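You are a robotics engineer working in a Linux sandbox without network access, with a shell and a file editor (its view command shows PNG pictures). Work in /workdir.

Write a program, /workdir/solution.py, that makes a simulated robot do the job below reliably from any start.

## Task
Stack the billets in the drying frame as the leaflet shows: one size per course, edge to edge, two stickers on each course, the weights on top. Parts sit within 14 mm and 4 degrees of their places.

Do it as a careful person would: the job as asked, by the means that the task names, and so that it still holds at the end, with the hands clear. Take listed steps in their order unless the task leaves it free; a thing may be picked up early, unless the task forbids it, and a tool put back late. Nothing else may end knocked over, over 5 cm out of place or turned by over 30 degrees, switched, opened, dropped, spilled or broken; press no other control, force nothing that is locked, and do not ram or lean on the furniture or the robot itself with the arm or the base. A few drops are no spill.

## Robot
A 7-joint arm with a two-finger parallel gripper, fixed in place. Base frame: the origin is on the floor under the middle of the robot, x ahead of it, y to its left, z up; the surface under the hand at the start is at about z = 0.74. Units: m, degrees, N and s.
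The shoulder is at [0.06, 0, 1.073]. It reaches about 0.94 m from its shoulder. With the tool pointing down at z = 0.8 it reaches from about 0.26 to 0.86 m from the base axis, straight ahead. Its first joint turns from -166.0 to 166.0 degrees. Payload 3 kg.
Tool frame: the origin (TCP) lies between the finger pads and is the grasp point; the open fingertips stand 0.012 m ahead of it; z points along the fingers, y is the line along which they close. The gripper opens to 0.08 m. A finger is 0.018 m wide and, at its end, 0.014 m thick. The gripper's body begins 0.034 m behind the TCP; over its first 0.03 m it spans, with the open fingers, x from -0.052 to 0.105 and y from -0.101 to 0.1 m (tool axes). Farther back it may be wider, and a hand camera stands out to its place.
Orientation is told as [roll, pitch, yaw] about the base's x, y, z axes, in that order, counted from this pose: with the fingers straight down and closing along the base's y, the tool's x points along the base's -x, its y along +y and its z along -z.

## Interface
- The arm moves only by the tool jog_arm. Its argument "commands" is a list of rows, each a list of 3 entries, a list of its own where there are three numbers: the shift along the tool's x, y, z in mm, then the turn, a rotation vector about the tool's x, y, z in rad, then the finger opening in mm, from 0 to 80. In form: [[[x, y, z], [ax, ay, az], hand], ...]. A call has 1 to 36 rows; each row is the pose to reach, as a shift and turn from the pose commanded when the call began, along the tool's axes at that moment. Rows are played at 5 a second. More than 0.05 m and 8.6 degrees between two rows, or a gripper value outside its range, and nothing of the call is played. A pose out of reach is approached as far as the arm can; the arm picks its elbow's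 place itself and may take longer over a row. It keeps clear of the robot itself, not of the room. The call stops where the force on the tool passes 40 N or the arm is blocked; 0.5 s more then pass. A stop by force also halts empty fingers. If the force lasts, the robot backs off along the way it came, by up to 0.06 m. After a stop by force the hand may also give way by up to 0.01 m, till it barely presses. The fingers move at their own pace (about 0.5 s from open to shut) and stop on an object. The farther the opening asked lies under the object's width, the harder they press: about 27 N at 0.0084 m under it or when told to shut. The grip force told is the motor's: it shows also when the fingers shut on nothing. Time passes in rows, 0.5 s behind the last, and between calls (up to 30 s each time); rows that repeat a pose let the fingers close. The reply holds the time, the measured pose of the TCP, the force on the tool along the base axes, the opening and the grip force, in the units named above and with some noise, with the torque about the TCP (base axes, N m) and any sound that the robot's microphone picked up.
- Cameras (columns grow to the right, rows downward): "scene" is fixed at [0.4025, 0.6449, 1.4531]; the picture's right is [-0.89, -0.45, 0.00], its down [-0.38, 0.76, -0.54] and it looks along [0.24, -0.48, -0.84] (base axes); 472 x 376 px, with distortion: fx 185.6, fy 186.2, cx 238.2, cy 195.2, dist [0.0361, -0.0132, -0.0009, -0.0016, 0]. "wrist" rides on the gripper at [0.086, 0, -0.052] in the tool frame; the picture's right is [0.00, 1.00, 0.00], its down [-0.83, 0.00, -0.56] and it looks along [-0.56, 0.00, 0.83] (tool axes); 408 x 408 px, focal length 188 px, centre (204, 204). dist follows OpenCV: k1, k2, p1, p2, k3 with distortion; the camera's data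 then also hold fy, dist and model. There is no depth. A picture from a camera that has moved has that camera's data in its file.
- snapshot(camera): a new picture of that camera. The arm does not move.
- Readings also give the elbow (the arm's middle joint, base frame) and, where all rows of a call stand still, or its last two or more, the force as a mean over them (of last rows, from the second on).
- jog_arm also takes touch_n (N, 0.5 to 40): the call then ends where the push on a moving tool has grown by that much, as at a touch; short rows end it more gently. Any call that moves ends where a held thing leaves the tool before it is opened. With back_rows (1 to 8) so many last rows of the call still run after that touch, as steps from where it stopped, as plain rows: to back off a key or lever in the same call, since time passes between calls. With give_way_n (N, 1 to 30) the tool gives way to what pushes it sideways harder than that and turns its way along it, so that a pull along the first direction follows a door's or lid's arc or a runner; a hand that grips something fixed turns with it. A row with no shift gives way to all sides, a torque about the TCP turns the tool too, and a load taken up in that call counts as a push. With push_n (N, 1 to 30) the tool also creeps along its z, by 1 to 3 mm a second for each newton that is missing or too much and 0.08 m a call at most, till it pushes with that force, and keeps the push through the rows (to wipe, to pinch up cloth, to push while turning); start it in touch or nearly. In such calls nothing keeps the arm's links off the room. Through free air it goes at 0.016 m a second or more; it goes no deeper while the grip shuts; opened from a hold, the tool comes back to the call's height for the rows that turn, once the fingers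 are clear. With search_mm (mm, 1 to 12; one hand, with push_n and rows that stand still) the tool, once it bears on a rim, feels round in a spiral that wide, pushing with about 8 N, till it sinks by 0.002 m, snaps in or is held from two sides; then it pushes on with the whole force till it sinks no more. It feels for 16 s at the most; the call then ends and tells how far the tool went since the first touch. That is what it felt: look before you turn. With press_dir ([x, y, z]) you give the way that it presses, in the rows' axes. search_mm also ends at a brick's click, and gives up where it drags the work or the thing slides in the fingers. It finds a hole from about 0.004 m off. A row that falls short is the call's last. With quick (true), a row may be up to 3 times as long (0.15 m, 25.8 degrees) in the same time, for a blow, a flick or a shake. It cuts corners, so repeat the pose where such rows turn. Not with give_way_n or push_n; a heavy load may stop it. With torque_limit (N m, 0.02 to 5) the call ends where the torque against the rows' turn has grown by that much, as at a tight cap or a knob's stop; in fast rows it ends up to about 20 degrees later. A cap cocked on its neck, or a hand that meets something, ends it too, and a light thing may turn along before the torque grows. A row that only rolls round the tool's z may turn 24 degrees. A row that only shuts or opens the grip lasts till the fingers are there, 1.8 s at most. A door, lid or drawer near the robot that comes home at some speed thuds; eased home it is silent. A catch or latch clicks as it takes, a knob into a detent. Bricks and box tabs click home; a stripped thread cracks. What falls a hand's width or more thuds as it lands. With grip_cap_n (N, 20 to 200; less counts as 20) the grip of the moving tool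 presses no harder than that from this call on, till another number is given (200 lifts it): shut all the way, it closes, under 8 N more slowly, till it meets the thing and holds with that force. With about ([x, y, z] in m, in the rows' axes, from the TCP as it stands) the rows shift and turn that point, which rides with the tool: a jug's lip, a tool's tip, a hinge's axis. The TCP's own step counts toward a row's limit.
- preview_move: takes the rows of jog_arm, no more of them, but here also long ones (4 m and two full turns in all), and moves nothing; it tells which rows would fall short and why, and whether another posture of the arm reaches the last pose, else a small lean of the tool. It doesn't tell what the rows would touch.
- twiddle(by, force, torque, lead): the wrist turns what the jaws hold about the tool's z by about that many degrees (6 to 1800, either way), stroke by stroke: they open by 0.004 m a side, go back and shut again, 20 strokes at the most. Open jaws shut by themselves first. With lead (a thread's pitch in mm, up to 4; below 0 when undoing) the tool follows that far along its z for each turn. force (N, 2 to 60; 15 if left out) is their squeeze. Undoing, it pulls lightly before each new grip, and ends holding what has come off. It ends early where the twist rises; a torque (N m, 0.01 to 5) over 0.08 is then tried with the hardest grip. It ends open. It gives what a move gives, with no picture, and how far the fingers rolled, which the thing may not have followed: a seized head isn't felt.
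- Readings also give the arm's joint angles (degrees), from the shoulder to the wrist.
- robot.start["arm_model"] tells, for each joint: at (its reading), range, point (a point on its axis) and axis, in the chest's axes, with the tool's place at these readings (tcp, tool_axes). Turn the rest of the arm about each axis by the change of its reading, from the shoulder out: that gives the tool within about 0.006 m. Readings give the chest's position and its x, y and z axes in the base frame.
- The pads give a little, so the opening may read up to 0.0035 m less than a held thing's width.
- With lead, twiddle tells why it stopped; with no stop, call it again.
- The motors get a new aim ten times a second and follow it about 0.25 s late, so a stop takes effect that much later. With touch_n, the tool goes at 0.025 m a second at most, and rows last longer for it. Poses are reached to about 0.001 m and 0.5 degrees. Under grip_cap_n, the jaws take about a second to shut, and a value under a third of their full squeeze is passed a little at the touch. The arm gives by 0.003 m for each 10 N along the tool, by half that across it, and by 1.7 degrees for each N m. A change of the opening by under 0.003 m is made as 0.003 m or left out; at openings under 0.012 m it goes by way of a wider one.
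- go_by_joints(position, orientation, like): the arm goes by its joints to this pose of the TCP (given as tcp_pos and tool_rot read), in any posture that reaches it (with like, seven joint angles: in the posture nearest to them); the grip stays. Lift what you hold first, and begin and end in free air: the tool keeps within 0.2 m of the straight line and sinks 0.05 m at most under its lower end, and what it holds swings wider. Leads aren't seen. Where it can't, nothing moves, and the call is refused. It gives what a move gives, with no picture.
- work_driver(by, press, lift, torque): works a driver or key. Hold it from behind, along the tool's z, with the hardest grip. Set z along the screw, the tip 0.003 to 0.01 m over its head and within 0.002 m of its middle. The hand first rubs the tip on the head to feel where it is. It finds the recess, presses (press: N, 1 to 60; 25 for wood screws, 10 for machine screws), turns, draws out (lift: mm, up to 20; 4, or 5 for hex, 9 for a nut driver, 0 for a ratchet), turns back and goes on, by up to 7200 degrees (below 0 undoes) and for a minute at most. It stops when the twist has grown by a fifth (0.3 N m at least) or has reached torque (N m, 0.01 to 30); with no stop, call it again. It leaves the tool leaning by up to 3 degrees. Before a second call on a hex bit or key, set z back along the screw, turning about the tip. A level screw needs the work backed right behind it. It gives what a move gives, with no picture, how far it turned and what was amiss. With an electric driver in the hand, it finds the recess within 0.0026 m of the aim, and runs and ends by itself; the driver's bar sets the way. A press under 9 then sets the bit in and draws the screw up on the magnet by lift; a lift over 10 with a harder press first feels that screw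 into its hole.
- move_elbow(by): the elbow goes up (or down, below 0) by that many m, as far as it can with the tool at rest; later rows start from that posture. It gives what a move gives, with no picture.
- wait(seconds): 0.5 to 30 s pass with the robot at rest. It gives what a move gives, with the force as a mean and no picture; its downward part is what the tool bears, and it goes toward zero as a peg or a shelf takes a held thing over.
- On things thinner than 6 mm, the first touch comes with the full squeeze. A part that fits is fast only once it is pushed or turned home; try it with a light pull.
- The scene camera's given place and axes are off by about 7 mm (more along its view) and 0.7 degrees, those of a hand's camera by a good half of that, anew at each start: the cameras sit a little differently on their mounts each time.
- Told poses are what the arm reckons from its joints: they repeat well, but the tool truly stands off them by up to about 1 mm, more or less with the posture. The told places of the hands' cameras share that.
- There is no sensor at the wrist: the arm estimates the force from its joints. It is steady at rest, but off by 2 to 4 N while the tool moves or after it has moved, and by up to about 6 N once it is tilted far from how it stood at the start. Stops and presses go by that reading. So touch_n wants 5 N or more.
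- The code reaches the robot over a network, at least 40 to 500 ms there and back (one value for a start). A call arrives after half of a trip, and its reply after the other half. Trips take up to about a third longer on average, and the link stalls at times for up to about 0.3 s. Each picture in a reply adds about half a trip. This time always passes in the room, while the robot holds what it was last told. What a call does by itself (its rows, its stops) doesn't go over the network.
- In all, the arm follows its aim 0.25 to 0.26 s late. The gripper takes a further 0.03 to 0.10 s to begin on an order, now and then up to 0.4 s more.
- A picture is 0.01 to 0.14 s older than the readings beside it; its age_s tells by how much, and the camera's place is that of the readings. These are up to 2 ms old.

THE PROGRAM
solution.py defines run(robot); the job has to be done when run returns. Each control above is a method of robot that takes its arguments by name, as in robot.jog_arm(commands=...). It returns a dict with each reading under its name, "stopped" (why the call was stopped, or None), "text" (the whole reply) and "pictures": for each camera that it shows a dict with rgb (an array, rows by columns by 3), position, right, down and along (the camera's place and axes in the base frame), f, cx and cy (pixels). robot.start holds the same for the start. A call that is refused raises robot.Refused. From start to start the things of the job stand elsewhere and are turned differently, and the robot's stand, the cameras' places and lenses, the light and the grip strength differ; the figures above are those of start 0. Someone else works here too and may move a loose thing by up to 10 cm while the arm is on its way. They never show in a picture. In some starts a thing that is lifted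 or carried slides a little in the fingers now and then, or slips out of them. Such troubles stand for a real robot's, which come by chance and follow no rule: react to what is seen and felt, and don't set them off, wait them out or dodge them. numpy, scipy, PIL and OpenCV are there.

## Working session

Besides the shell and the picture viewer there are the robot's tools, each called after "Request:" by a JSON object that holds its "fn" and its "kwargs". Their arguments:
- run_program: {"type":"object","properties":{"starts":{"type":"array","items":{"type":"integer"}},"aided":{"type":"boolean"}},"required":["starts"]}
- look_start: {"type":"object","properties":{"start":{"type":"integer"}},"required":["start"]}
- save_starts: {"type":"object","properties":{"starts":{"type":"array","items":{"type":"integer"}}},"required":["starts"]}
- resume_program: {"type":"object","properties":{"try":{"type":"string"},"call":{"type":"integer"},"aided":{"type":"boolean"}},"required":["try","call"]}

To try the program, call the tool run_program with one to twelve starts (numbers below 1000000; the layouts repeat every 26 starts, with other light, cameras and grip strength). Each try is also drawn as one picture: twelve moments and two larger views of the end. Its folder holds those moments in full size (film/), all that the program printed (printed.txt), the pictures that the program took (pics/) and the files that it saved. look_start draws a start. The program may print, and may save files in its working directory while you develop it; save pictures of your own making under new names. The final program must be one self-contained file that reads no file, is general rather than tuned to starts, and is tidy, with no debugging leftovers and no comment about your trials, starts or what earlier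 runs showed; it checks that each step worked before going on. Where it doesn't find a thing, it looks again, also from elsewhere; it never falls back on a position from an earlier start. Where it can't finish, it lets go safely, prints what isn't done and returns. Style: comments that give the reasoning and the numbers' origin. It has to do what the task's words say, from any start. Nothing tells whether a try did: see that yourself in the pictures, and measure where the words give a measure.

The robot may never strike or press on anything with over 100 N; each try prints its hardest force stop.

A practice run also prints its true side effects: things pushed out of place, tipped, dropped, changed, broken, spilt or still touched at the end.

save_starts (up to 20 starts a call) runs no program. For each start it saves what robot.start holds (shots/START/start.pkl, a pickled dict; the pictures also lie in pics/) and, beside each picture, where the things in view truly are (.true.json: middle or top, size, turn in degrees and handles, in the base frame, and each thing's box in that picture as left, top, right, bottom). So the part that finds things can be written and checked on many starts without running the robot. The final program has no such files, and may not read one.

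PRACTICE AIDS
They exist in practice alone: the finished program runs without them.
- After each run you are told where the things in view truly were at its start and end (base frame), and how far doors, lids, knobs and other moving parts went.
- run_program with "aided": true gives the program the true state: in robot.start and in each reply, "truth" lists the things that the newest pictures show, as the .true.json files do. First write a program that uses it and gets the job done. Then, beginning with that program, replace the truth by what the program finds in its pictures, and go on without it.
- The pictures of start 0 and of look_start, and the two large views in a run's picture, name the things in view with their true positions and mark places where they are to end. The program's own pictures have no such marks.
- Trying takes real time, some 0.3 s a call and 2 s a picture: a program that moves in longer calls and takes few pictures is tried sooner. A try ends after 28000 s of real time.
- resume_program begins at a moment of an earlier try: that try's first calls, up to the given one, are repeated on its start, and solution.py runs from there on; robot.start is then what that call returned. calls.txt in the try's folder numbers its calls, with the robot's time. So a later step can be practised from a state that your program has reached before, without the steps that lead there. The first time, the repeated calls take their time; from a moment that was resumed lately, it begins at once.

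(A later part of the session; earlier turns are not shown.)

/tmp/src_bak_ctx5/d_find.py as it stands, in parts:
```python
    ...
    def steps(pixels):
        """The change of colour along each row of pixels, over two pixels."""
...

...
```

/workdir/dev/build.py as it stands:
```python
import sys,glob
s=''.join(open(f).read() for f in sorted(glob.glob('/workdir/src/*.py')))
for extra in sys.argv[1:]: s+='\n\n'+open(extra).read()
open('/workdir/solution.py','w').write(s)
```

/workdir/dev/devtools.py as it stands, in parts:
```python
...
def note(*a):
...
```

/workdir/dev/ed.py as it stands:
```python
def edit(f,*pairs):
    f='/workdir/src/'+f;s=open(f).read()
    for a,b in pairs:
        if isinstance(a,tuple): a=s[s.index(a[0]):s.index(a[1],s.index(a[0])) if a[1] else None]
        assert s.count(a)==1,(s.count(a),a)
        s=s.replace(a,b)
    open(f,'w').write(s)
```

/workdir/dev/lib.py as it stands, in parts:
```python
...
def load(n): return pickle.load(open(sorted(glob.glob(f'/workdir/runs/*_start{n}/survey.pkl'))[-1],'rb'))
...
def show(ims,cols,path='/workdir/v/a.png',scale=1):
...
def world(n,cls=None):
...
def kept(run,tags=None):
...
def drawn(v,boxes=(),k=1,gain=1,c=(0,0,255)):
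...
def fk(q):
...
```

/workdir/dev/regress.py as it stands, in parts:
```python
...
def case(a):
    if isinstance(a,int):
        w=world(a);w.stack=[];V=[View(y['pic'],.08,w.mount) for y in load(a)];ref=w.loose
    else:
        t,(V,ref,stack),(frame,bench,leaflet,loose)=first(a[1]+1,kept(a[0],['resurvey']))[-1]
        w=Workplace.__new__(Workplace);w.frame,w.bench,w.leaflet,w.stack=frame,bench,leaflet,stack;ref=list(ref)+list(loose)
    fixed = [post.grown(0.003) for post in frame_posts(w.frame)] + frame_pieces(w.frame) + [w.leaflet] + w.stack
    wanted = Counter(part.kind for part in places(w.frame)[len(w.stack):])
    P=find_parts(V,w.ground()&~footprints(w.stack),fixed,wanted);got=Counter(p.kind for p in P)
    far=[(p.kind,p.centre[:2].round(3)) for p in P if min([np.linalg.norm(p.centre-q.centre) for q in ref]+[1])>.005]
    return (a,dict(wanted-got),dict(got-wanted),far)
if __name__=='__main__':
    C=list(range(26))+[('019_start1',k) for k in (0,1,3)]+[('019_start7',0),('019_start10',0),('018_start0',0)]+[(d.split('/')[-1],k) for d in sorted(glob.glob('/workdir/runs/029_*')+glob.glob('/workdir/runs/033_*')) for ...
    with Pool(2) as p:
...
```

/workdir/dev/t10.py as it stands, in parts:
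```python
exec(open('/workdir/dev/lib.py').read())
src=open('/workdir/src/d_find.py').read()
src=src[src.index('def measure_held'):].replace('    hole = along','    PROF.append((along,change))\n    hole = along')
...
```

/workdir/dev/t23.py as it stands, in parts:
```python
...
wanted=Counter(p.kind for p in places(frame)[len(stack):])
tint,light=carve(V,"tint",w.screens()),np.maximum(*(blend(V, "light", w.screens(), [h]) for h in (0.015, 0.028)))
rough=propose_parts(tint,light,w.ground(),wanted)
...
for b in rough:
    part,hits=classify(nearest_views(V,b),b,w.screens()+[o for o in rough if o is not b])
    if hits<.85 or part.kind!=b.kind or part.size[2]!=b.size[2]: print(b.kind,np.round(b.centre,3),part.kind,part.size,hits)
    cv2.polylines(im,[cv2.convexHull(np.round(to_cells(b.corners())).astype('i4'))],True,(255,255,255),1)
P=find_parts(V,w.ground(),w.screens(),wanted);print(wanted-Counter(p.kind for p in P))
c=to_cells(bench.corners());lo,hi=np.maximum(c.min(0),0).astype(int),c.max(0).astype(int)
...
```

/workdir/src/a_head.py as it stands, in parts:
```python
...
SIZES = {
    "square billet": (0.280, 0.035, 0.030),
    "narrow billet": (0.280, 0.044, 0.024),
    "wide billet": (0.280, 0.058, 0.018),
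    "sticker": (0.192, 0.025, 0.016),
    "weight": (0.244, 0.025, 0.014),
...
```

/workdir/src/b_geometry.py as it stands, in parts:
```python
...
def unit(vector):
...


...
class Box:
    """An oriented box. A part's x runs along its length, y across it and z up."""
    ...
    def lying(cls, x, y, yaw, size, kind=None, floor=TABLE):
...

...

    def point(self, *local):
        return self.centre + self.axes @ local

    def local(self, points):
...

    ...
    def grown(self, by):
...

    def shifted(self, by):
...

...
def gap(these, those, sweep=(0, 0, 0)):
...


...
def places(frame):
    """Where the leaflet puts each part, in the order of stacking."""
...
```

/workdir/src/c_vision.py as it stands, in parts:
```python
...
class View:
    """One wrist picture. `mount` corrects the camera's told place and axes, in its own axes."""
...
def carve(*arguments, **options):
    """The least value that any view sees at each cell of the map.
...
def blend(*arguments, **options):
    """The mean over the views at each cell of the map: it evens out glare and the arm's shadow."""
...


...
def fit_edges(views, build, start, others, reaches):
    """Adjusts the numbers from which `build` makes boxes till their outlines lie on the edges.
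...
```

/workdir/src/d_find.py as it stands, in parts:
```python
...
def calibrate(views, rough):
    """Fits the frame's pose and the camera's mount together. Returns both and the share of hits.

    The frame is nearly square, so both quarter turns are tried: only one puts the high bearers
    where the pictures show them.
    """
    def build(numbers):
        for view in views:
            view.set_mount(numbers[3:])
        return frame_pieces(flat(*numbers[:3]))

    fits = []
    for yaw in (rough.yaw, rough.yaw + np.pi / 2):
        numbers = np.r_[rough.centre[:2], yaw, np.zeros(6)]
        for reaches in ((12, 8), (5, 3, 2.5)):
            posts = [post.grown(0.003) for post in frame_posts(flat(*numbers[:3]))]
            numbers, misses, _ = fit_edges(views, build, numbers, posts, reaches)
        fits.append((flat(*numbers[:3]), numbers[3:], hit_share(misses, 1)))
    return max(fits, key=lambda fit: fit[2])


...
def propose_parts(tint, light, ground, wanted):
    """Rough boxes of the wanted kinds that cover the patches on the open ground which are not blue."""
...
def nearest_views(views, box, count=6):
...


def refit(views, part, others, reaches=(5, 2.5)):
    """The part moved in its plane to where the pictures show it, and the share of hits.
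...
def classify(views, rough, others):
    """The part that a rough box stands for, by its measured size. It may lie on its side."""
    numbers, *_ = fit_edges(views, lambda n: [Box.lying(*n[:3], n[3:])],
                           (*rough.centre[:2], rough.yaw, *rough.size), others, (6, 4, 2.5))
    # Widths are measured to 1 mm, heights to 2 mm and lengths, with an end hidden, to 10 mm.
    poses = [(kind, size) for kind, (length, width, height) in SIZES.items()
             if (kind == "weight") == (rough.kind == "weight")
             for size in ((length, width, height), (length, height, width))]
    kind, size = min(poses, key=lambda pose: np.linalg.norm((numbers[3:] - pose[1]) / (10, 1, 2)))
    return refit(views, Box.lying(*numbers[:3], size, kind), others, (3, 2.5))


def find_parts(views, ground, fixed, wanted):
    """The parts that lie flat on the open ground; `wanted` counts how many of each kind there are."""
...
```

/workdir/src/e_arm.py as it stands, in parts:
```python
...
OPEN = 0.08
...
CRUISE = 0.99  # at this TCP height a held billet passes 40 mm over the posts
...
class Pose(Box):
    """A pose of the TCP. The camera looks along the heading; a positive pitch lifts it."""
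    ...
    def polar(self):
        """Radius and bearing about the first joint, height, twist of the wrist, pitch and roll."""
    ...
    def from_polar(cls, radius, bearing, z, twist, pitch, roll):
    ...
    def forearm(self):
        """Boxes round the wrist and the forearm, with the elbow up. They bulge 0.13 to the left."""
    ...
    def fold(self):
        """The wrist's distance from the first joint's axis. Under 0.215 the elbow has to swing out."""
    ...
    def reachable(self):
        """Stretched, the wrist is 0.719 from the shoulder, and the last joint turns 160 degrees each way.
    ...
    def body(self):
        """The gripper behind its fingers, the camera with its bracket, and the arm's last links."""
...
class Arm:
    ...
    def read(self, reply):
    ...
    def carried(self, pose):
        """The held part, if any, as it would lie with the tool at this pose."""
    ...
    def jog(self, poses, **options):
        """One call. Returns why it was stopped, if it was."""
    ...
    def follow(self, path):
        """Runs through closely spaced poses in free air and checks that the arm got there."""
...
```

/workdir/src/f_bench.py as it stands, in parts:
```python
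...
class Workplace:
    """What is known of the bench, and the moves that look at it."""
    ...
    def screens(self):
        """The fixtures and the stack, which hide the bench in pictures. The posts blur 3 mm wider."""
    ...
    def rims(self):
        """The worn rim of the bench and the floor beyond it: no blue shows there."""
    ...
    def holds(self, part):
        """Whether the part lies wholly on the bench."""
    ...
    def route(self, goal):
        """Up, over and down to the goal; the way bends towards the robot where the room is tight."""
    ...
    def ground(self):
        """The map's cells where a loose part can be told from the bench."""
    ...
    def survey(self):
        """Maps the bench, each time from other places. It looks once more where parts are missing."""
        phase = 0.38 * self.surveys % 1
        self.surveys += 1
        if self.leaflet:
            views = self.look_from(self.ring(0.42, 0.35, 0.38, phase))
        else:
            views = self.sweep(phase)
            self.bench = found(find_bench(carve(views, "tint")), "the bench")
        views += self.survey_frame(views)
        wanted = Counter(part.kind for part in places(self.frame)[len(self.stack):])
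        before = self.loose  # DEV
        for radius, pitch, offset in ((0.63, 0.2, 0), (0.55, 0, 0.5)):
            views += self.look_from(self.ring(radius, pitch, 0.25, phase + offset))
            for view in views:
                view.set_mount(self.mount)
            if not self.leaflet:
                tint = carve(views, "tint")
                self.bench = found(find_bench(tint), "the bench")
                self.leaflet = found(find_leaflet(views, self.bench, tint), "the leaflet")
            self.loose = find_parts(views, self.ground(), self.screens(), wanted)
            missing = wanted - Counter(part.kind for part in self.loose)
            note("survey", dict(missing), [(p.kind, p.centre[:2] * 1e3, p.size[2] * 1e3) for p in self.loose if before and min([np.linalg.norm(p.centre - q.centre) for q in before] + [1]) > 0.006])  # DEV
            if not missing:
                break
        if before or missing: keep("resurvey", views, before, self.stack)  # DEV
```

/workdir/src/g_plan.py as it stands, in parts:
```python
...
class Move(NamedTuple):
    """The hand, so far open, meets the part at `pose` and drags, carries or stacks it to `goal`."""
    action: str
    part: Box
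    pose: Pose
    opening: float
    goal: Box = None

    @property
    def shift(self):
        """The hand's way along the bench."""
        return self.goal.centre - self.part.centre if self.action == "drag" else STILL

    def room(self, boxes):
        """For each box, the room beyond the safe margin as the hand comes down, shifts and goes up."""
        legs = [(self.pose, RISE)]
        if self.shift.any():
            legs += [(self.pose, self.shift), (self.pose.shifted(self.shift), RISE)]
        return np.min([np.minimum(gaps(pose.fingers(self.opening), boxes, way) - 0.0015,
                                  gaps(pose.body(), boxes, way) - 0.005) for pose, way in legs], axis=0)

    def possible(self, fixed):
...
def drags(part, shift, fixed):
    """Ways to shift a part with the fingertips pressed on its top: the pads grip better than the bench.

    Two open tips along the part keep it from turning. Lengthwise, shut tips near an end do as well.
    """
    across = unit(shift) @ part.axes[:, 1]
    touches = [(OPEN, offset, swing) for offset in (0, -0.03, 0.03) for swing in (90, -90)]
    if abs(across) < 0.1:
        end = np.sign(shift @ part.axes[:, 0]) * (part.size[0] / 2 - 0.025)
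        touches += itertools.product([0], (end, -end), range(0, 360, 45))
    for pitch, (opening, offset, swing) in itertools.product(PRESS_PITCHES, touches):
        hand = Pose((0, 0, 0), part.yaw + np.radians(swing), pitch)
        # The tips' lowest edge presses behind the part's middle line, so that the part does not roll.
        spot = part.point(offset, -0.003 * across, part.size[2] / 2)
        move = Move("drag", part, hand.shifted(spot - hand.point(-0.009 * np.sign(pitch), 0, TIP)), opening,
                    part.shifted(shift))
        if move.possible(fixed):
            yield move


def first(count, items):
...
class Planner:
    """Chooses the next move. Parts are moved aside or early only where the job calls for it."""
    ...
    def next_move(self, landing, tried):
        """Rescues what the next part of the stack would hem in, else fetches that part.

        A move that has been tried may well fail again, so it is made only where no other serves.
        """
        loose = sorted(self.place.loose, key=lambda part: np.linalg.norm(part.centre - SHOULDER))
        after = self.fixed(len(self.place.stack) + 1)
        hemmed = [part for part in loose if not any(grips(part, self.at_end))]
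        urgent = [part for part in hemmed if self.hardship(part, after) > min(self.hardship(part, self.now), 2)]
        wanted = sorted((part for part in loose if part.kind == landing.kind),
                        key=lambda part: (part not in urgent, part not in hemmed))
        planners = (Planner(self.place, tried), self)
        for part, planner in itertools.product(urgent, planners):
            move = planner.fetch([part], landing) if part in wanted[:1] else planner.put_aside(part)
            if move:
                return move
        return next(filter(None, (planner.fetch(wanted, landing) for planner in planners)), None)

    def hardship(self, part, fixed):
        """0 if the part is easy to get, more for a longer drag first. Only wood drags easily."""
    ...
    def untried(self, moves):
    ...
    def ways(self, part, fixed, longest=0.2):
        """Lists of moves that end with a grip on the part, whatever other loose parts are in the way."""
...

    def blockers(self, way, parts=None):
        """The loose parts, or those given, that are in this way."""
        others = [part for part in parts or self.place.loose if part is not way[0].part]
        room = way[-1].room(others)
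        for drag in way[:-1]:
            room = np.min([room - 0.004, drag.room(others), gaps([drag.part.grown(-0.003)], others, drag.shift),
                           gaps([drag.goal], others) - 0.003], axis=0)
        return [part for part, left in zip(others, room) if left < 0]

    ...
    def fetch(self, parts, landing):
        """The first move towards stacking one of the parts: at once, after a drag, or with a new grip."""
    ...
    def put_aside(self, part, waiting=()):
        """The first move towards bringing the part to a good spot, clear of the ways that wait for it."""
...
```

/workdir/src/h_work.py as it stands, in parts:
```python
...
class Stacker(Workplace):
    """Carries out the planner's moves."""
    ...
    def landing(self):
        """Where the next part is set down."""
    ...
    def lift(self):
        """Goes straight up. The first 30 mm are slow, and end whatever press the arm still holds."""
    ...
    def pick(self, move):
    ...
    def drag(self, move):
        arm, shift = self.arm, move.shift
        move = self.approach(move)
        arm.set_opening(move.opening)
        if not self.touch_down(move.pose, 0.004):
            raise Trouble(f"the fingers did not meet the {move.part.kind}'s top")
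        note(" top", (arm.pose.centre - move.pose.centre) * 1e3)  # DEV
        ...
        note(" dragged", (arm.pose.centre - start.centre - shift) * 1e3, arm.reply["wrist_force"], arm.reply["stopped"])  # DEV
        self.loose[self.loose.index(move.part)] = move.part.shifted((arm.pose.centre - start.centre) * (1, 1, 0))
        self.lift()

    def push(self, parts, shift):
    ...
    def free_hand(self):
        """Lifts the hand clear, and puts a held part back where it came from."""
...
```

View /workdir/v/a.png

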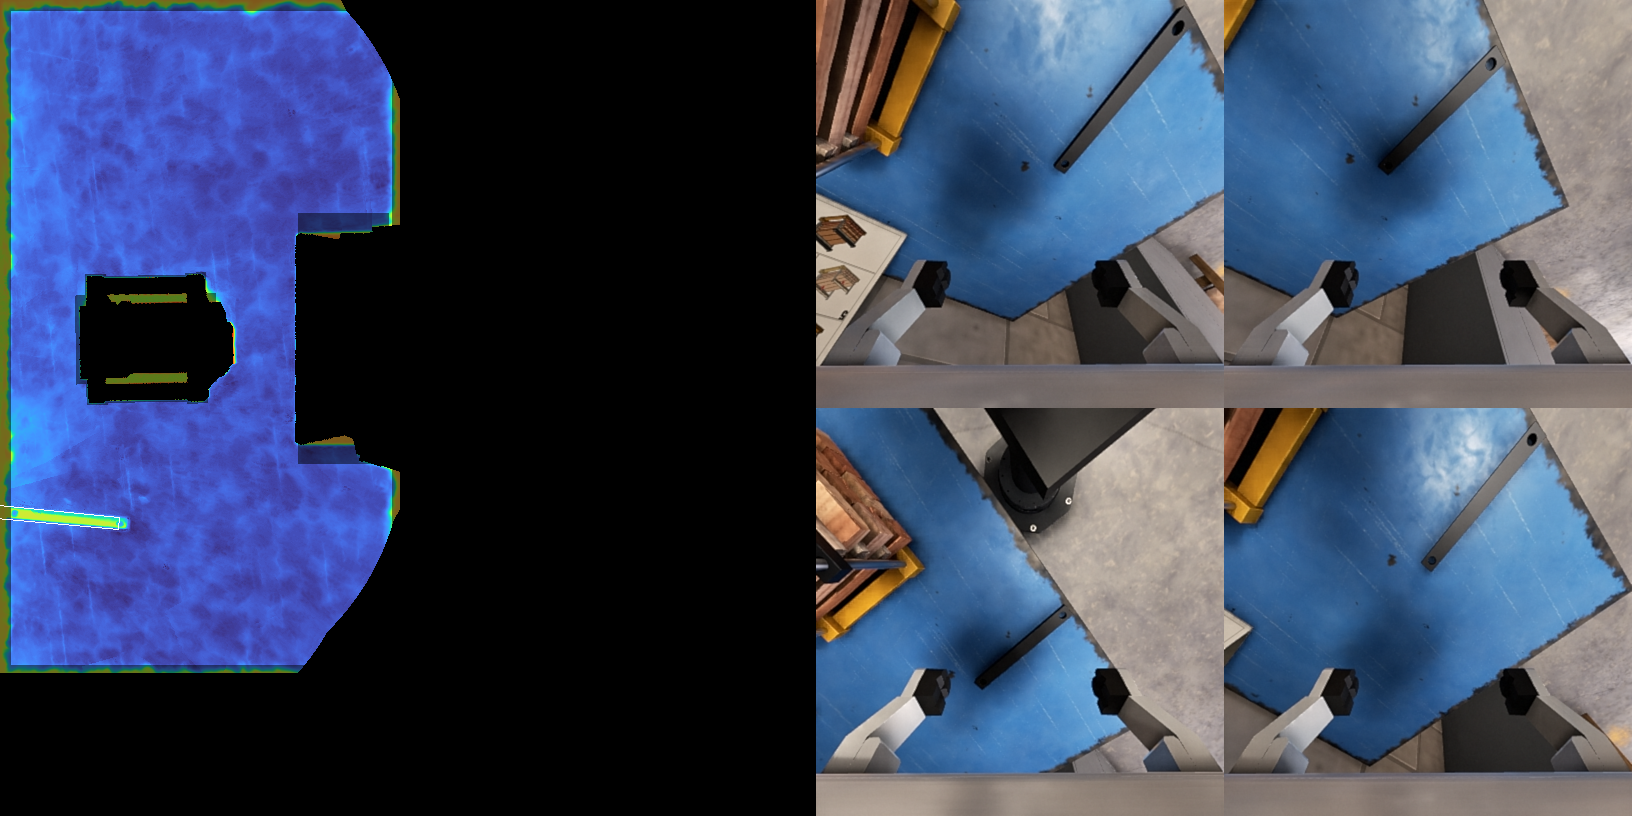

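```bash
cd /workdir && cat > dev/t27.py <<'E'
import glob,re,numpy as np
n={};bad=[]
for f in sorted(glob.glob('runs/0[23][0-9]_*/log.txt')):
    if f<'runs/029': continue
    L=open(f).read().split('\n')
    for i,l in enumerate(L):
        m=re.match(r'\d+ drag (\w+) \((-?\d+) (-?\d+)\) (-?\d+) .*dragged \((\S+) (\S+) (\S+)\) \((.*?)\) (.*)',l)
        if not m: continue
        k=m[1];n[k]=n.get(k,0)+1
        nx=next((x for x in L[i+1:i+4] if re.match(r'\d+ \w+ '+k,x)),'');s=re.search(r'see \((\S+) (\S+)\) (\S+) (\S+)',nx)
        off=np.hypot(float(s[1]),float(s[2])) if s else -1
        if abs(float(m[7]))>2 or m[9]!='None' or off>7 or (s and float(s[4])<.6): print(f[5:-8],m[1],m[2],m[3],'pitch',m[4],m[5],m[6],m[7],'F',m[8],m[9][:50],'| next',s and s.groups())
print(n)
E
python dev/t27.py; cat > dev/t28.py <<'E'
exec(open('/workdir/dev/lib.py').read())
D=np.vstack([np.loadtxt(f) for f in glob.glob('runs/036_*/post.txt')])
low=D[D[:,3]<.8];print(len(D),len(low))
print('j3 pct',np.percentile(abs(D[:,9]),[50,75,90,95,99,100]).round(),'j1',np.percentile(abs(D[:,7]),[50,90,99,100]).round())
R=[]
for d in low[::2]:
    r,p,h=np.radians(d[4:7]);pose=Pose(d[1:4],h,p,r);P,A,tcp=fk(d[7:14]);F=pose.forearm()
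    hs=F[1];real=P[4]+.037*A[5]+(pose.centre-tcp);e=hs.local(real)
    ang=np.degrees(np.arctan2(A[5]@hs.axes[:,0],A[5]@hs.axes[:,1]));b=np.degrees(np.arccos(min(1,-A[4]@F[0].axes[:,0])))
    R.append([*e*1e3,ang,b,pose.fold()*1e3,d[9],d[12],np.degrees(p),np.degrees(pose.polar()[3])])
R=np.array(R);np.set_printoptions(suppress=True,precision=1,linewidth=150)
for lo,hi in ((0,300),(300,380),(380,500),(500,800)):
    m=(R[:,5]>lo)&(R[:,5]<=hi);print(lo,hi,m.sum(),'\n',np.percentile(R[m,:5],[1,10,50,90,99],axis=0).T)
E
OMP_NUM_THREADS=1 python dev/t28.py
```

```text
029_start17 nar 434 -81 pitch 0 -2.4 41.2 0.30 F -0.40 -0.50 1.2 stopped in row 8: the force on the tool passed its | next ('-0.21', '1.2', '1.4', '0.64')
029_start17 nar 436 -96 pitch 0 -3.0 54.0 0.10 F -1.0 -0.90 0.40 stopped in row 6: the force on the tool passed its | next ('-1.0', '1.2', '-0.00', '0.74')
029_start2 wei 669 472 pitch 0 6.2 1.6 -0.50 F 7.8 3.2 17.5 None | next ('0.12', '-9.8', '0.47', '0')
029_start3 wid 431 188 pitch 0 -53.2 5.1 0.00 F -1.6 -0.80 2.0 stopped in row 6: the force on the tool passed its | next ('0.07', '0.37', '0.12', '1.0')
029_start3 wid 431 189 pitch 0 -46.5 4.5 0.10 F -0.60 -1.4 2.1 stopped in row 7: the force on the tool passed its | next ('-0.30', '0.03', '0.11', '1.0')
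029_start5 wid 525 -97 pitch 38 0.07 -0.75 -0.30 F -2.3 -2.8 6.7 None | next ('0.76', '12.4', '-11.8', '1.0')
033_start35 nar 308 -342 pitch 12 14.3 21.5 9.0 F 0.80 0.00 -1.6 stopped in row 12: the arm was blocked (forearm on | next ('-5.3', '-1.7', '-1.5', '1.0')
033_start37 wei 780 100 pitch 12 3.6 0.82 -0.10 F 1.9 2.6 18.6 None | next ('0.00', '0.00', '0.00', '0')
033_start46 nar 446 -170 pitch 12 1.1 0.75 -0.30 F -0.80 2.7 6.9 None | next ('-0.66', '7.6', '2.6', '1.0')
033_start46 wid 441 202 pitch 38 -0.04 0.30 -0.30 F -1.5 -5.4 8.8 None | next ('-0.22', '8.4', '2.6', '1.0')
033_start47 wei 602 532 pitch 38 5.4 -0.05 0.00 F 7.4 -2.6 19.3 None | next ('-9.7', '-6.6', '-0.01', '1.0')
033_start48 nar 505 181 pitch 12 -28.1 25.1 10.0 F 1.5 -0.20 -0.20 stopped in row 10: the arm was blocked (forearm on | next ('4.7', '-1.4', '0.26', '0.98')
033_start48 nar 515 164 pitch 12 -19.6 18.2 -0.40 F 0.80 0.80 0.30 stopped in row 8: the arm was blocked (forearm on  | next ('3.6', '-1.4', '0.16', '1.0')
036_start61 nar 307 -342 pitch -12 0.26 -0.08 -0.20 F 2.0 1.3 8.1 None | next ('1.5', '-7.3', '1.3', '1.0')
036_start68 wei 764 116 pitch 12 4.2 0.38 -0.30 F 0.30 3.0 19.3 None | next ('7.2', '-5.9', '-0.47', '0.94')
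036_start74 nar 505 181 pitch 12 0.30 -0.76 -0.10 F -1.0 1.6 8.9 None | next ('0.69', '8.8', '1.1', '1.0')
036_start75 nar 225 -443 pitch -12 -0.37 0.72 0.00 F 1.1 1.2 9.1 None | next ('0.40', '-9.4', '-2.1', '1.0')
036_start75 wid 431 -132 pitch 25 -0.52 0.57 -0.10 F 0.70 -1.3 8.3 None | next ('-1.7', '10.5', '-2.3', '1.0')
036_start75 wei 550 -536 pitch 12 0.17 0.97 -14.7 F -1.4 1.4 2.6 None | next ('0.00', '0.00', '0.00', '0')
036_start75 wei 491 -443 pitch -12 -0.29 -0.02 -24.9 F -0.70 2.2 9.6 None | next ('0.00', '0.00', '0.00', '0')
036_start75 wei 500 -455 pitch -12 -3.8 5.4 0.40 F -0.30 0.50 1.2 stopped in row 10: the force on the tool passed it | next ('0.96', '4.0', '-0.31', '1.0')
{'wei': 48, 'nar': 25, 'wid': 30, 'sti': 59, 'squ': 7}
7440 1716
j3 pct [ 12.  20.  28.  33.  49. 100.] j1 [ 29.  63.  92. 164.]
0 300 33 
 [[ -7.2  -6.7   3.4  42.6  48.3]
 [-50.5 -28.2   7.1  46.9  49.9]
 [ -0.8  -0.2   0.7   2.8   4.3]
 [-30.9 -17.    4.8  38.9  42.7]
 [  0.2   0.5   3.3  13.7  15.3]]
300 380 147 
 [[ -7.5  -6.9   2.   13.2  24.6]
 [-46.1 -29.2   4.5  22.4  34.5]
 [ -3.1  -0.9  -0.    0.1   1.5]
 [-28.2 -18.1   2.8  15.7  25.7]
 [  0.2   0.6   2.5   6.6  11.7]]
380 500 249 
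 [[ -7.5  -7.1  -2.1  10.8  22.2]
 [-48.6 -31.3  -5.3  18.9  32. ]
 [ -2.3  -0.4   0.    0.6   1.7]
 [-29.8 -19.3  -3.3  13.1  23.6]
 [  0.3   1.2   4.5  10.1  15.3]]
500 800 429 
 [[ -7.   -5.5  -1.3   6.3  12.1]
 [-28.5 -17.4  -3.5  12.4  20.6]
 [ -1.8  -0.8   0.    0.6   1.4]
 [-17.7 -11.   -2.2   8.3  14.3]
 [  0.2   0.9   3.9   8.4  12.1]]
```

```bash
cd /workdir && cat > dev/t29.py <<'E'
exec(open('/workdir/dev/lib.py').read())
import os
ims=[]
for d in sorted(glob.glob('runs/033_*')+glob.glob('runs/036_*')):
    r=os.path.basename(d)
    for t,(v,p,others),w in kept(r,['locate']):
        s,h=refit([v],p,others,(8,4,2.5));off=np.linalg.norm(s.centre-p.centre)
        if h<.62:
            print(len(ims),r,p.kind,p.centre.round(3),round(v.tool.centre[2],2),round(h,2),round(off*1e3))
            im=drawn(v,[p]);ims.append(im)
show(ims,5,scale=.85)
E
OMP_NUM_THREADS=1 python dev/t29.py
```

```text
0 033_start36 wide billet [ 0.433 -0.328  0.749] 0.85 0.58 2
1 033_start37 weight [0.723 0.05  0.747] 0.99 0 0
2 033_start40 weight [0.792 0.072 0.747] 0.84 0 1
3 033_start47 weight [ 0.681 -0.167  0.747] 0.84 0.4 1
4 033_start48 sticker [0.415 0.784 0.748] 0.85 0.58 0
5 036_start54 square billet [ 0.892 -0.135  0.758] 0.99 0.51 10
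6 036_start54 weight [0.67  0.473 0.747] 0.85 0.61 0
7 036_start58 weight [0.272 0.688 0.747] 0.99 0 0
8 036_start74 sticker [0.414 0.784 0.748] 0.85 0.58 0
9 036_start75 weight [ 0.516 -0.491  0.747] 0.99 0 0
10 036_start75 weight [ 0.527 -0.506  0.752] 0.84 0.61 1
11 036_start75 weight [ 0.492 -0.444  0.752] 0.86 0.59 3
12 036_start75 weight [ 0.528 -0.487  0.752] 0.99 0 0
```

View /workdir/v/a.png

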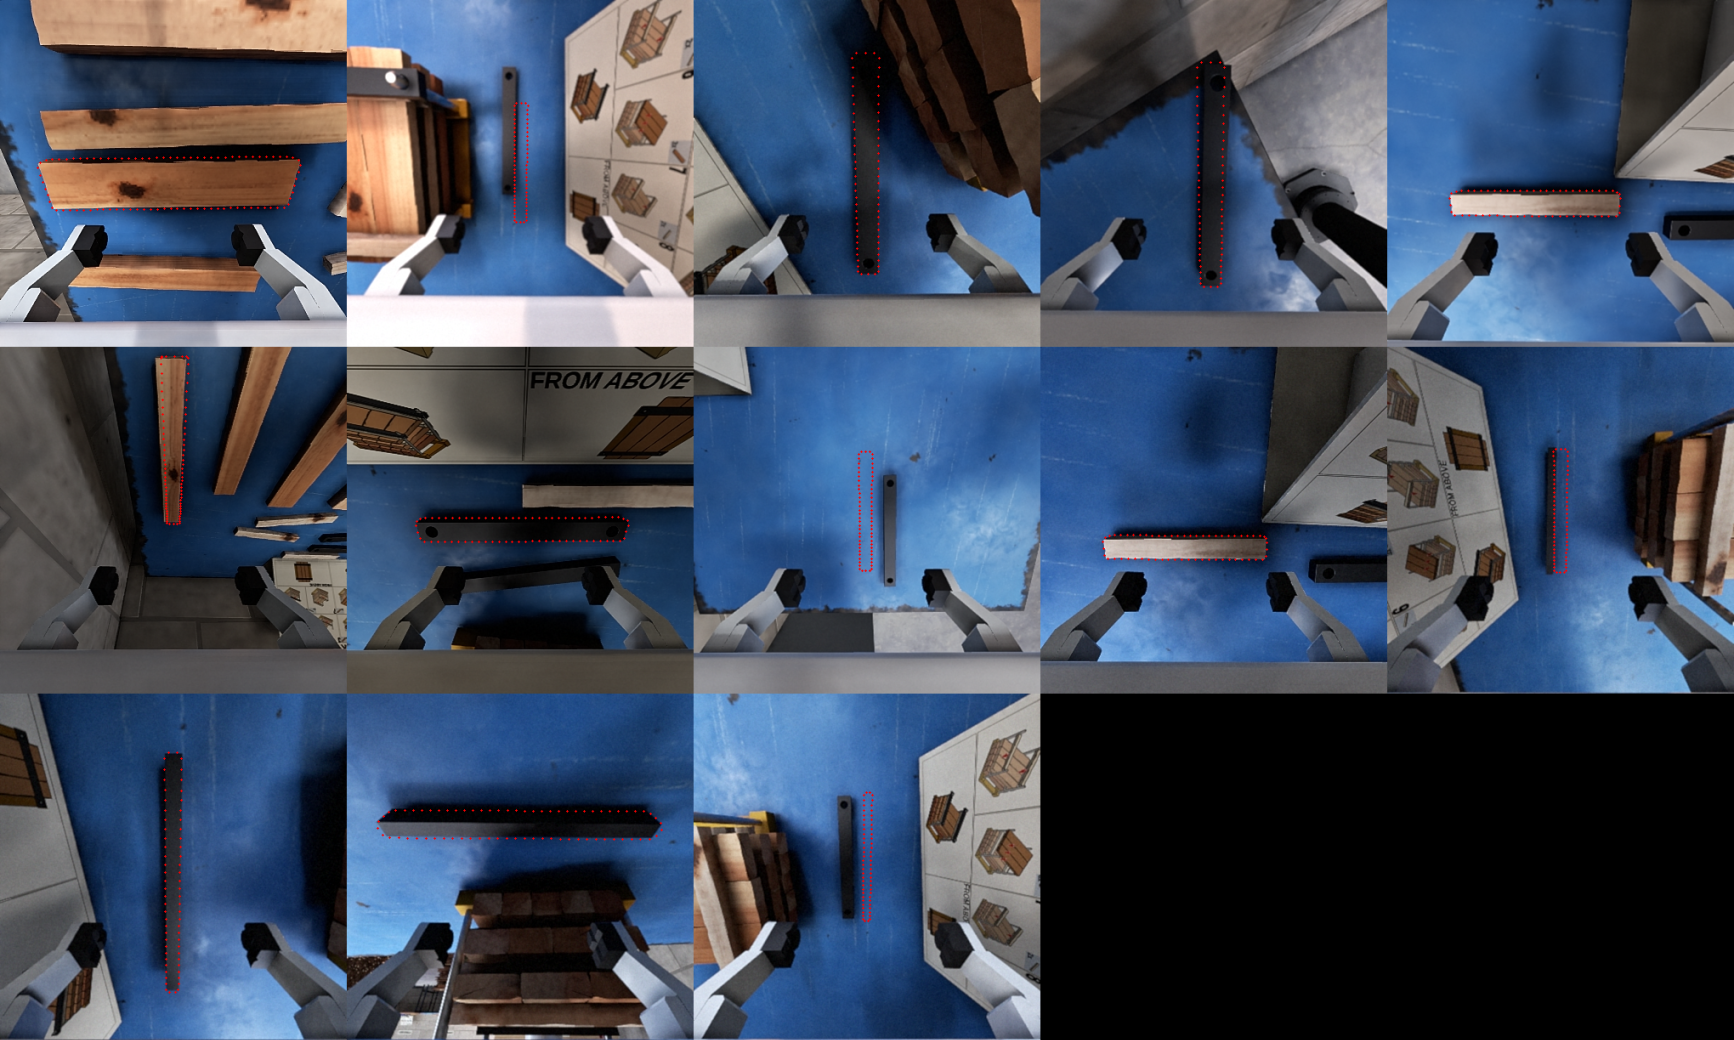

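```bash
cd /workdir && python - <<'E'
exec(open('dev/ed.py').read())
edit('b_geometry.py',('''    def point(self, *local):''','''    @property
    def on_side(self):
        """Each part is wider than high when it lies as it should."""
        return self.size[2] > self.size[1]

    def point(self, *local):'''))
edit('d_find.py',(('''    # Widths are measured to 1 mm, heights''','''    return refit(views, Box.lying(*numbers[:3], size, kind)'''),'''    # Widths are measured to 1 mm, heights to 2 mm and lengths, with an end hidden, to 10 mm. A part
    # seldom lies on its side, so that reading has to be better by 2.5 of these steps.
    poses = [(kind, size) for kind, (length, width, height) in SIZES.items()
             if (kind == "weight") == (rough.kind == "weight")
             for size in ((length, width, height), (length, height, width))]
    kind, size = min(poses, key=lambda pose: np.linalg.norm((numbers[3:] - pose[1]) / (10, 1, 2))
                     + 2.5 * (pose[1][2] > pose[1][1]))
'''))
edit('f_bench.py',('find_parts(views, self.ground(), self.screens(), wanted)','find_parts(views, self.ground(), self.screens() + self.rims(), wanted)'))
edit('g_plan.py',('''    across = unit(shift) @ part.axes[:, 1]
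''','''    across = unit(shift) @ part.axes[:, 1]
    # Pressed behind its middle line a part slides; pressed at its leading edge it rolls over.
    lead = part.size[1] / 2 - 0.003 if part.on_side else -0.003
'''),
('''        # The tips' lowest edge presses behind the part's middle line, so that the part does not roll.
        spot = part.point(offset, -0.003 * across, part.size[2] / 2)
''','''        spot = part.point(offset, lead * across, part.size[2] / 2)  # for the tips' lowest edge
'''),
('''        urgent = [part for part in hemmed if self.hardship(part, after) > min(self.hardship(part, self.now), 2)]
        wanted = sorted((part for part in loose if part.kind == landing.kind),
''','''        urgent = [part for part in loose if part.on_side]
        urgent += [part for part in hemmed if self.hardship(part, after) > min(self.hardship(part, self.now), 2)]
        wanted = sorted((part for part in loose if part.kind == landing.kind and not part.on_side),
'''),
('''            move = planner.fetch([part], landing) if part in wanted[:1] else planner.put_aside(part)
''','''            move = (planner.fetch([part], landing) if part in wanted[:1] else
                    part.on_side and planner.roll(part) or planner.put_aside(part))
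'''),
('''    def blockers(self, way''','''    def roll(self, part):
        """A drag that lays a part flat from its side, if there is room for it to fall and skid."""
        others = self.now + [other for other in self.place.loose if other is not part]
        shifts = [side * (part.size[2] + 0.005) * part.axes[:, 1] for side in (1, -1)]
        return next((drag for shift in shifts
                     if self.place.holds(part.shifted(2 * shift)) and gap([part.grown(-0.003)], others, 1.5 * shift) > 0
                     for drag in self.untried(drags(part, shift, others))), None)

    def blockers(self, way'''))
edit('h_work.py',('''        self.loose[self.loose.index(move.part)] = move.part.shifted((arm.pose.centre - start.centre) * (1, 1, 0))
        self.lift()
''','''        way = arm.pose.centre - start.centre
        self.loose[self.loose.index(move.part)] = move.part.shifted(way * (1, 1, 0))
        self.lift()
        if move.part.on_side or way[2] < -0.004:  # it has rolled over, or the tips have slid off it
            self.survey()
'''))
for f in ('dev/t23.py',):
    s=open(f).read().replace('w.screens()','(w.screens()+w.rims())');open(f,'w').write(s)
s=open('dev/regress.py').read().replace("+ w.stack\n","+ w.stack + w.rims()\n").replace("glob.glob('/workdir/runs/033_*')","glob.glob('/workdir/runs/03[36]_*')");open('dev/regress.py','w').write(s)
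E
time OMP_NUM_THREADS=1 timeout 570 python dev/regress.py | cut -c1-250
```

```text
(2, {'narrow billet': 1}, {}, [('square billet', array([0.05 , 0.735]))])
(7, {}, {}, [('sticker', array([0.825, 0.393]))])
(8, {'narrow billet': 1}, {}, [('square billet', array([0.431, 0.588]))])
(10, {'narrow billet': 1}, {}, [('wide billet', array([0.517, 0.624]))])
(('019_start1', 1), {}, {}, [('weight', array([ 0.717, -0.177]))])
(('019_start1', 3), {}, {}, [('weight', array([ 0.717, -0.177]))])
(('029_start2', 1), {'narrow billet': 1}, {}, [])
(('029_start4', 0), {}, {}, [('weight', array([0.476, 0.609]))])
(('033_start42', 0), {}, {}, [('narrow billet', array([0.445, 0.637])), ('square billet', array([0.5  , 0.485]))])
(('036_start52', 0), {}, {}, [('weight', array([0.371, 0.419]))])
(('036_start52', 1), {}, {}, [('weight', array([0.371, 0.419]))])
(('036_start52', 2), {}, {}, [('weight', array([0.371, 0.419]))])
(('036_start52', 3), {}, {}, [('weight', array([0.371, 0.419]))])
(('036_start52', 4), {}, {}, [('weight', array([0.371, 0.419]))])
(('036_start75', 0), {'weight': 1}, {}, [])
(('036_start75', 1), {'weight': 1}, {}, [])
real	3m44.771s
user	6m33.525s
sys	0m33.375s
```

```bash
cd /workdir && cat > dev/t30.py <<'E'
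exec(open('/workdir/dev/lib.py').read())
np.set_printoptions(suppress=True,precision=1,linewidth=150)
def get(a):
    if isinstance(a,int):
        w=world(a);w.stack=[];V=[View(y['pic'],.08,w.mount) for y in load(a)]
    else:
        t,(V,ref,stack),(frame,bench,leaflet,loose)=first(a[1]+1,kept(a[0],['resurvey']))[-1]
        w=Workplace.__new__(Workplace);w.frame,w.bench,w.leaflet,w.stack,w.loose=frame,bench,leaflet,stack,ref
    return w,V
for a,at in [(2,(.05,.735)),(8,(.431,.588)),(10,(.517,.624)),(('036_start75',0),(.527,-.505)),(('036_start75',1),(.527,-.505))]:
    w,V=get(a);wanted=Counter(p.kind for p in places(w.frame)[len(w.stack):])
    for rim in ([],w.rims()):
        fixed=w.screens()+rim
        tint=carve(V,"tint",fixed);light=np.maximum(*(blend(V, "light", fixed, [h]) for h in (0.015, 0.028)))
        rough=propose_parts(tint,light,w.ground(),wanted);b=min(rough,key=lambda b:np.hypot(*(b.centre[:2]-at)))
        for rim2 in ([],w.rims()):
            o=w.screens()+rim2+[x for x in rough if x is not b];vs=nearest_views(V,b)
            n,*_=fit_edges(vs, lambda n: [Box.lying(*n[:3], n[3:])],(*b.centre[:2], b.yaw, *b.size), o, (6, 4, 2.5));p,h=classify(vs,b,o)
            print(a,len(rim),len(rim2),b.kind,b.centre[:2]*1e3,n[3:]*1e3,p.kind,p.size*1e3,round(h,2))
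E
OMP_NUM_THREADS=1 python dev/t30.py
```

```text
2 0 0 wide billet [ 46.2 745.3] [281.3  42.8  22.8] narrow billet [280.  44.  24.] 0.98
2 0 3 wide billet [ 46.2 745.3] [280.4  57.4  24.5] wide billet [280.  58.  18.] 1.0
2 3 0 narrow billet [ 52.1 743.2] [281.3  42.7  22.9] narrow billet [280.  44.  24.] 0.98
2 3 3 narrow billet [ 52.1 743.2] [280.3  33.1  24.7] square billet [280.  35.  30.] 1.0
8 0 0 wide billet [434. 602.] [279.8  44.5  20.8] narrow billet [280.  44.  24.] 1.0
8 0 3 wide billet [434. 602.] [279.4  58.9  23.6] wide billet [280.  58.  18.] 1.0
8 3 0 square billet [432. 590.] [280.7  44.5  20.8] narrow billet [280.  44.  24.] 1.0
8 3 3 square billet [432. 590.] [280.2  35.8  23.6] square billet [280.  35.  30.] 0.99
10 0 0 wide billet [518.4 624.3] [280.9  41.5  25.3] narrow billet [280.  44.  24.] 0.96
10 0 3 wide billet [518.4 624.3] [278.6  58.5  24.3] wide billet [280.  58.  18.] 0.93
10 3 0 wide billet [515.6 624.3] [278.8  41.6  25.3] narrow billet [280.  44.  24.] 0.96
10 3 3 wide billet [515.6 624.3] [278.1  56.7  24.4] wide billet [280.  58.  18.] 0.93
('036_start75', 0) 0 0 weight [ 528.6 -510.1] [242.7  14.6  24.1] weight [244.  25.  14.] 0.59
('036_start75', 0) 0 3 weight [ 528.6 -510.1] [242.7  14.6  24.1] weight [244.  25.  14.] 0.59
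('036_start75', 0) 3 0 weight [ 529.  -510.6] [242.7  14.6  24.1] weight [244.  25.  14.] 0.58
('036_start75', 0) 3 3 weight [ 529.  -510.6] [242.7  14.6  24.1] weight [244.  25.  14.] 0.58
('036_start75', 1) 0 0 weight [ 491.8 -447.8] [243.6  14.9  22.8] weight [244.  25.  14.] 0.46
('036_start75', 1) 0 3 weight [ 491.8 -447.8] [243.6  14.9  22.8] weight [244.  25.  14.] 0.46
('036_start75', 1) 3 0 weight [ 491.8 -447.8] [243.6  14.9  22.8] weight [244.  25.  14.] 0.46
('036_start75', 1) 3 3 weight [ 491.8 -447.8] [243.6  14.9  22.8] weight [244.  25.  14.] 0.46
```

```bash
cd /workdir && sed -n '/^def classify/,/^def measure_held/p' src/d_find.py | head -50
```

```text
def classify(views, rough, others):
    """The part that a rough box stands for, by its measured size. It may lie on its side."""
    numbers, *_ = fit_edges(views, lambda n: [Box.lying(*n[:3], n[3:])],
                           (*rough.centre[:2], rough.yaw, *rough.size), others, (6, 4, 2.5))
    # Widths are measured to 1 mm, heights to 2 mm and lengths, with an end hidden, to 10 mm. A part
    # seldom lies on its side, so that reading has to be better by 2.5 of these steps.
    poses = [(kind, size) for kind, (length, width, height) in SIZES.items()
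             if (kind == "weight") == (rough.kind == "weight")
             for size in ((length, width, height), (length, height, width))]
    kind, size = min(poses, key=lambda pose: np.linalg.norm((numbers[3:] - pose[1]) / (10, 1, 2))
                     + 2.5 * (pose[1][2] > pose[1][1]))
    return refit(views, Box.lying(*numbers[:3], size, kind), others, (3, 2.5))


def find_parts(views, ground, fixed, wanted):
    """The parts that lie flat on the open ground; `wanted` counts how many of each kind there are."""
    tint = carve(views, "tint", fixed)
    # A shaded side is as dark as steel, so lightness is read at the lowest and at the highest tops.
    light = np.maximum(*(blend(views, "light", fixed, [height]) for height in (0.015, 0.028)))
    parts = []
    # A later round looks at what is left over, for the kinds that are still missing.
    for _ in range(3):
        missing = wanted - Counter(part.kind for part in parts)
        if not missing:
            break
        rough = propose_parts(tint, light, ground & ~footprints([part.grown(0.005) for part in parts]), missing)
        fits = [classify(nearest_views(views, box), box, fixed + parts + [b for b in rough if b is not box])
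                for box in rough]
        for part, hits in sorted(fits, key=lambda fit: -fit[1]):
            if hits > 0.7 and missing[part.kind] > 0 and gap([part], parts) > -0.004:
                parts.append(part)
                missing[part.kind] -= 1
    return parts


def first_step(view, pixels):
    """The index of the first marked change of colour along a line of pixels, or None.

    What lies behind a held part may give stronger edges than the part, but only farther on.
    """
    colours = np.array([sample(image, pixels, np.nan) for image in view.colours])
    change = np.nan_to_num(np.linalg.norm(colours[..., 4:] - colours[..., :-4], axis=0)).mean(0)
    # A true step stands 25 times over the grain or more.
    marked = np.flatnonzero(change > max(8 * np.percentile(change, 25), 0.25 * change.max()))
    return marked[0] + change[marked[0]:][:6].argmax() + 2 if len(marked) else None


def measure_held(view, weight):
```

```bash
cd /workdir && python - <<'E'
exec(open('dev/ed.py').read())
edit('d_find.py',('/ (10, 1, 2))','/ (0.01, 0.001, 0.002))'),
('''    """The part that a rough box stands for, by its measured size. It may lie on its side."""''','''    """The part that a rough box stands for, by its measured size. It may lie on its side."""'''),
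('''    return refit(views, Box.lying(*numbers[:3], size, kind), others, (3, 2.5))''','''    return Box.lying(*numbers[:3], size, kind)'''),
('def find_parts(views, ground, fixed, wanted):','def find_parts(views, ground, fixed, rims, wanted):'),
('''        fits = [classify(nearest_views(views, box), box, fixed + parts + [b for b in rough if b is not box])
                for box in rough]
''','''        fits = []
        for box in rough:
            near, others = nearest_views(views, box), fixed + parts + [other for other in rough if other is not box]
            fits.append(refit(near, classify(near, box, others), others + rims, (3, 2.5)))
'''))
edit('f_bench.py',('self.screens() + self.rims(), wanted)','self.screens(), self.rims(), wanted)'))
s=open('dev/t23.py').read().replace('(w.screens()+w.rims())','w.screens()').replace('w.ground(),w.screens(),wanted','w.ground(),w.screens(),w.rims(),wanted').replace("part,hits=classify(nearest_views(V,b),b,w.screens()+[o for o in rough if o is not b])","oo=w.screens()+[o for o in rough if o is not b];part,hits=refit(nearest_views(V,b),classify(nearest_views(V,b),b,oo),oo+w.rims(),(3,2.5))");open('dev/t23.py','w').write(s)
s=open('dev/regress.py').read().replace("+ w.stack + w.rims()\n","+ w.stack\n").replace("fixed,wanted)","fixed,w.rims(),wanted)");open('dev/regress.py','w').write(s)
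E
time OMP_NUM_THREADS=1 timeout 570 python dev/regress.py | cut -c1-250
```

```text
(7, {}, {}, [('sticker', array([0.825, 0.393]))])
(('019_start1', 1), {}, {}, [('weight', array([ 0.717, -0.177]))])
(('019_start1', 3), {}, {}, [('weight', array([ 0.717, -0.177]))])
(('029_start4', 0), {}, {}, [('weight', array([0.476, 0.609]))])
(('033_start42', 0), {}, {}, [('narrow billet', array([0.445, 0.637])), ('square billet', array([0.5  , 0.485]))])
(('036_start52', 0), {}, {}, [('weight', array([0.371, 0.419]))])
(('036_start52', 1), {}, {}, [('weight', array([0.371, 0.419]))])
(('036_start52', 2), {}, {}, [('weight', array([0.371, 0.419]))])
(('036_start52', 3), {}, {}, [('weight', array([0.371, 0.419]))])
(('036_start52', 4), {}, {}, [('weight', array([0.371, 0.419]))])
real	3m51.400s
user	6m53.526s
sys	0m27.948s
```

```bash
cd /workdir && cat dev/x_thread.py | head -30 | cut -c1-220; cat > dev/x_drop.py <<'E'
def run(robot):
    w=Stacker(robot);arm=w.arm;w.survey();rng=np.random.default_rng(int(w.frame.centre[0]*1e6))
    for k in range(3):
        try:
            for _ in range(5):
                P=Planner(w);ws=sorted([p for p in w.loose if p.kind=='weight' and not p.on_side],key=lambda p:P.hardship(p,P.now))
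                if not ws: return
                ws=ws[:1] if k!=1 else ws[::-1][:1]
                g=next((x[0] for x in P.ways(ws[0],P.now,0) if not P.blockers(x)),None)
                if g: break
                m=P.put_aside(ws[0]);{"drag":w.drag,"carry":w.carry}[m.action](m)
            w.pick(g)
            while True:
                q=Pose.from_polar(rng.uniform(.36,.62),Pose(w.frame.centre,0).polar()[1]+rng.normal()*.5,CRUISE,rng.uniform(-1,2.5),g.pose.pitch,0)
                if q.reachable() and w.holds(arm.carried(q)[0]) and gap(q.body()+arm.carried(q),w.room())>.03: break
            path=w.route(q);arm.follow(path[:-6]);arm.held=None;arm.opening=.03;arm.jog(path[-6:]);arm.opening=OPEN
            note('dropped',q.centre*1e3)
            w.survey()
        except Trouble as t: note('TROUBLE',t);w.free_hand();w.survey()
E
python dev/build.py dev/devtools.py dev/x_drop.py
```

```text
class X(Stacker):
    def landing(self): return places(self.frame)[19]
    def thread(self,pose,landing):
        arm=self.arm;hover=pose.shifted(.04*UP)
        self.lower(hover)
        def meas():
            w=measure_held(self.look(),arm.carried(arm.pose)[0])
            if w: note(' w',landing.local(w.centre)*1e3)
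        meas()
        down=(-UP@pose.axes).tolist()
        for off in [(0,0),(2.5,0),(-2.5,0),(0,2.5),(0,-2.5),(4.5,0),(-4.5,0),(0,4.5),(0,-4.5)]:
            for m in 'ABC':
                d=landing.axes@(*np.array(off)*1e-3,0)
                arm.line(hover.shifted(d));t0=arm.reply['clock']
                goal=pose.shifted(d)
                if m=='A': arm.feel(goal,force=12,step=.002)
                elif m=='B':
                    arm.jog([hover.shifted(d-UP*.0015*k) for k in range(1,28)]+[goal],give_way_n=3,touch_n=12)
                else:
                    if arm.feel(goal,force=7,step=.002):
                        note('  stop',(arm.pose.centre-goal.centre)[2]*1e3)
                        arm.jog([arm.pose]*3,push_n=10,search_mm=5,press_dir=down)
                        note(' ',[k[:150] for k in arm.reply['text'].split('\n') if 'search' in k or 'felt' in k])
                note(m,off,'at',(arm.pose.centre-pose.centre)@landing.axes*1e3,'F',np.array(arm.reply['wrist_force'])@landing.axes,'yaw',np.degrees(wrap(arm.pose.heading-pose.heading)),'t%.0f'%(arm.reply['clock']-t0),str
                arm.jog([arm.pose.at_height(z) for z in np.linspace(arm.pose.centre[2],hover.centre[2],8)[1:]])
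            meas()
        raise SystemExit
def run(robot):
    w=X(robot);w.survey()
    while True:
```

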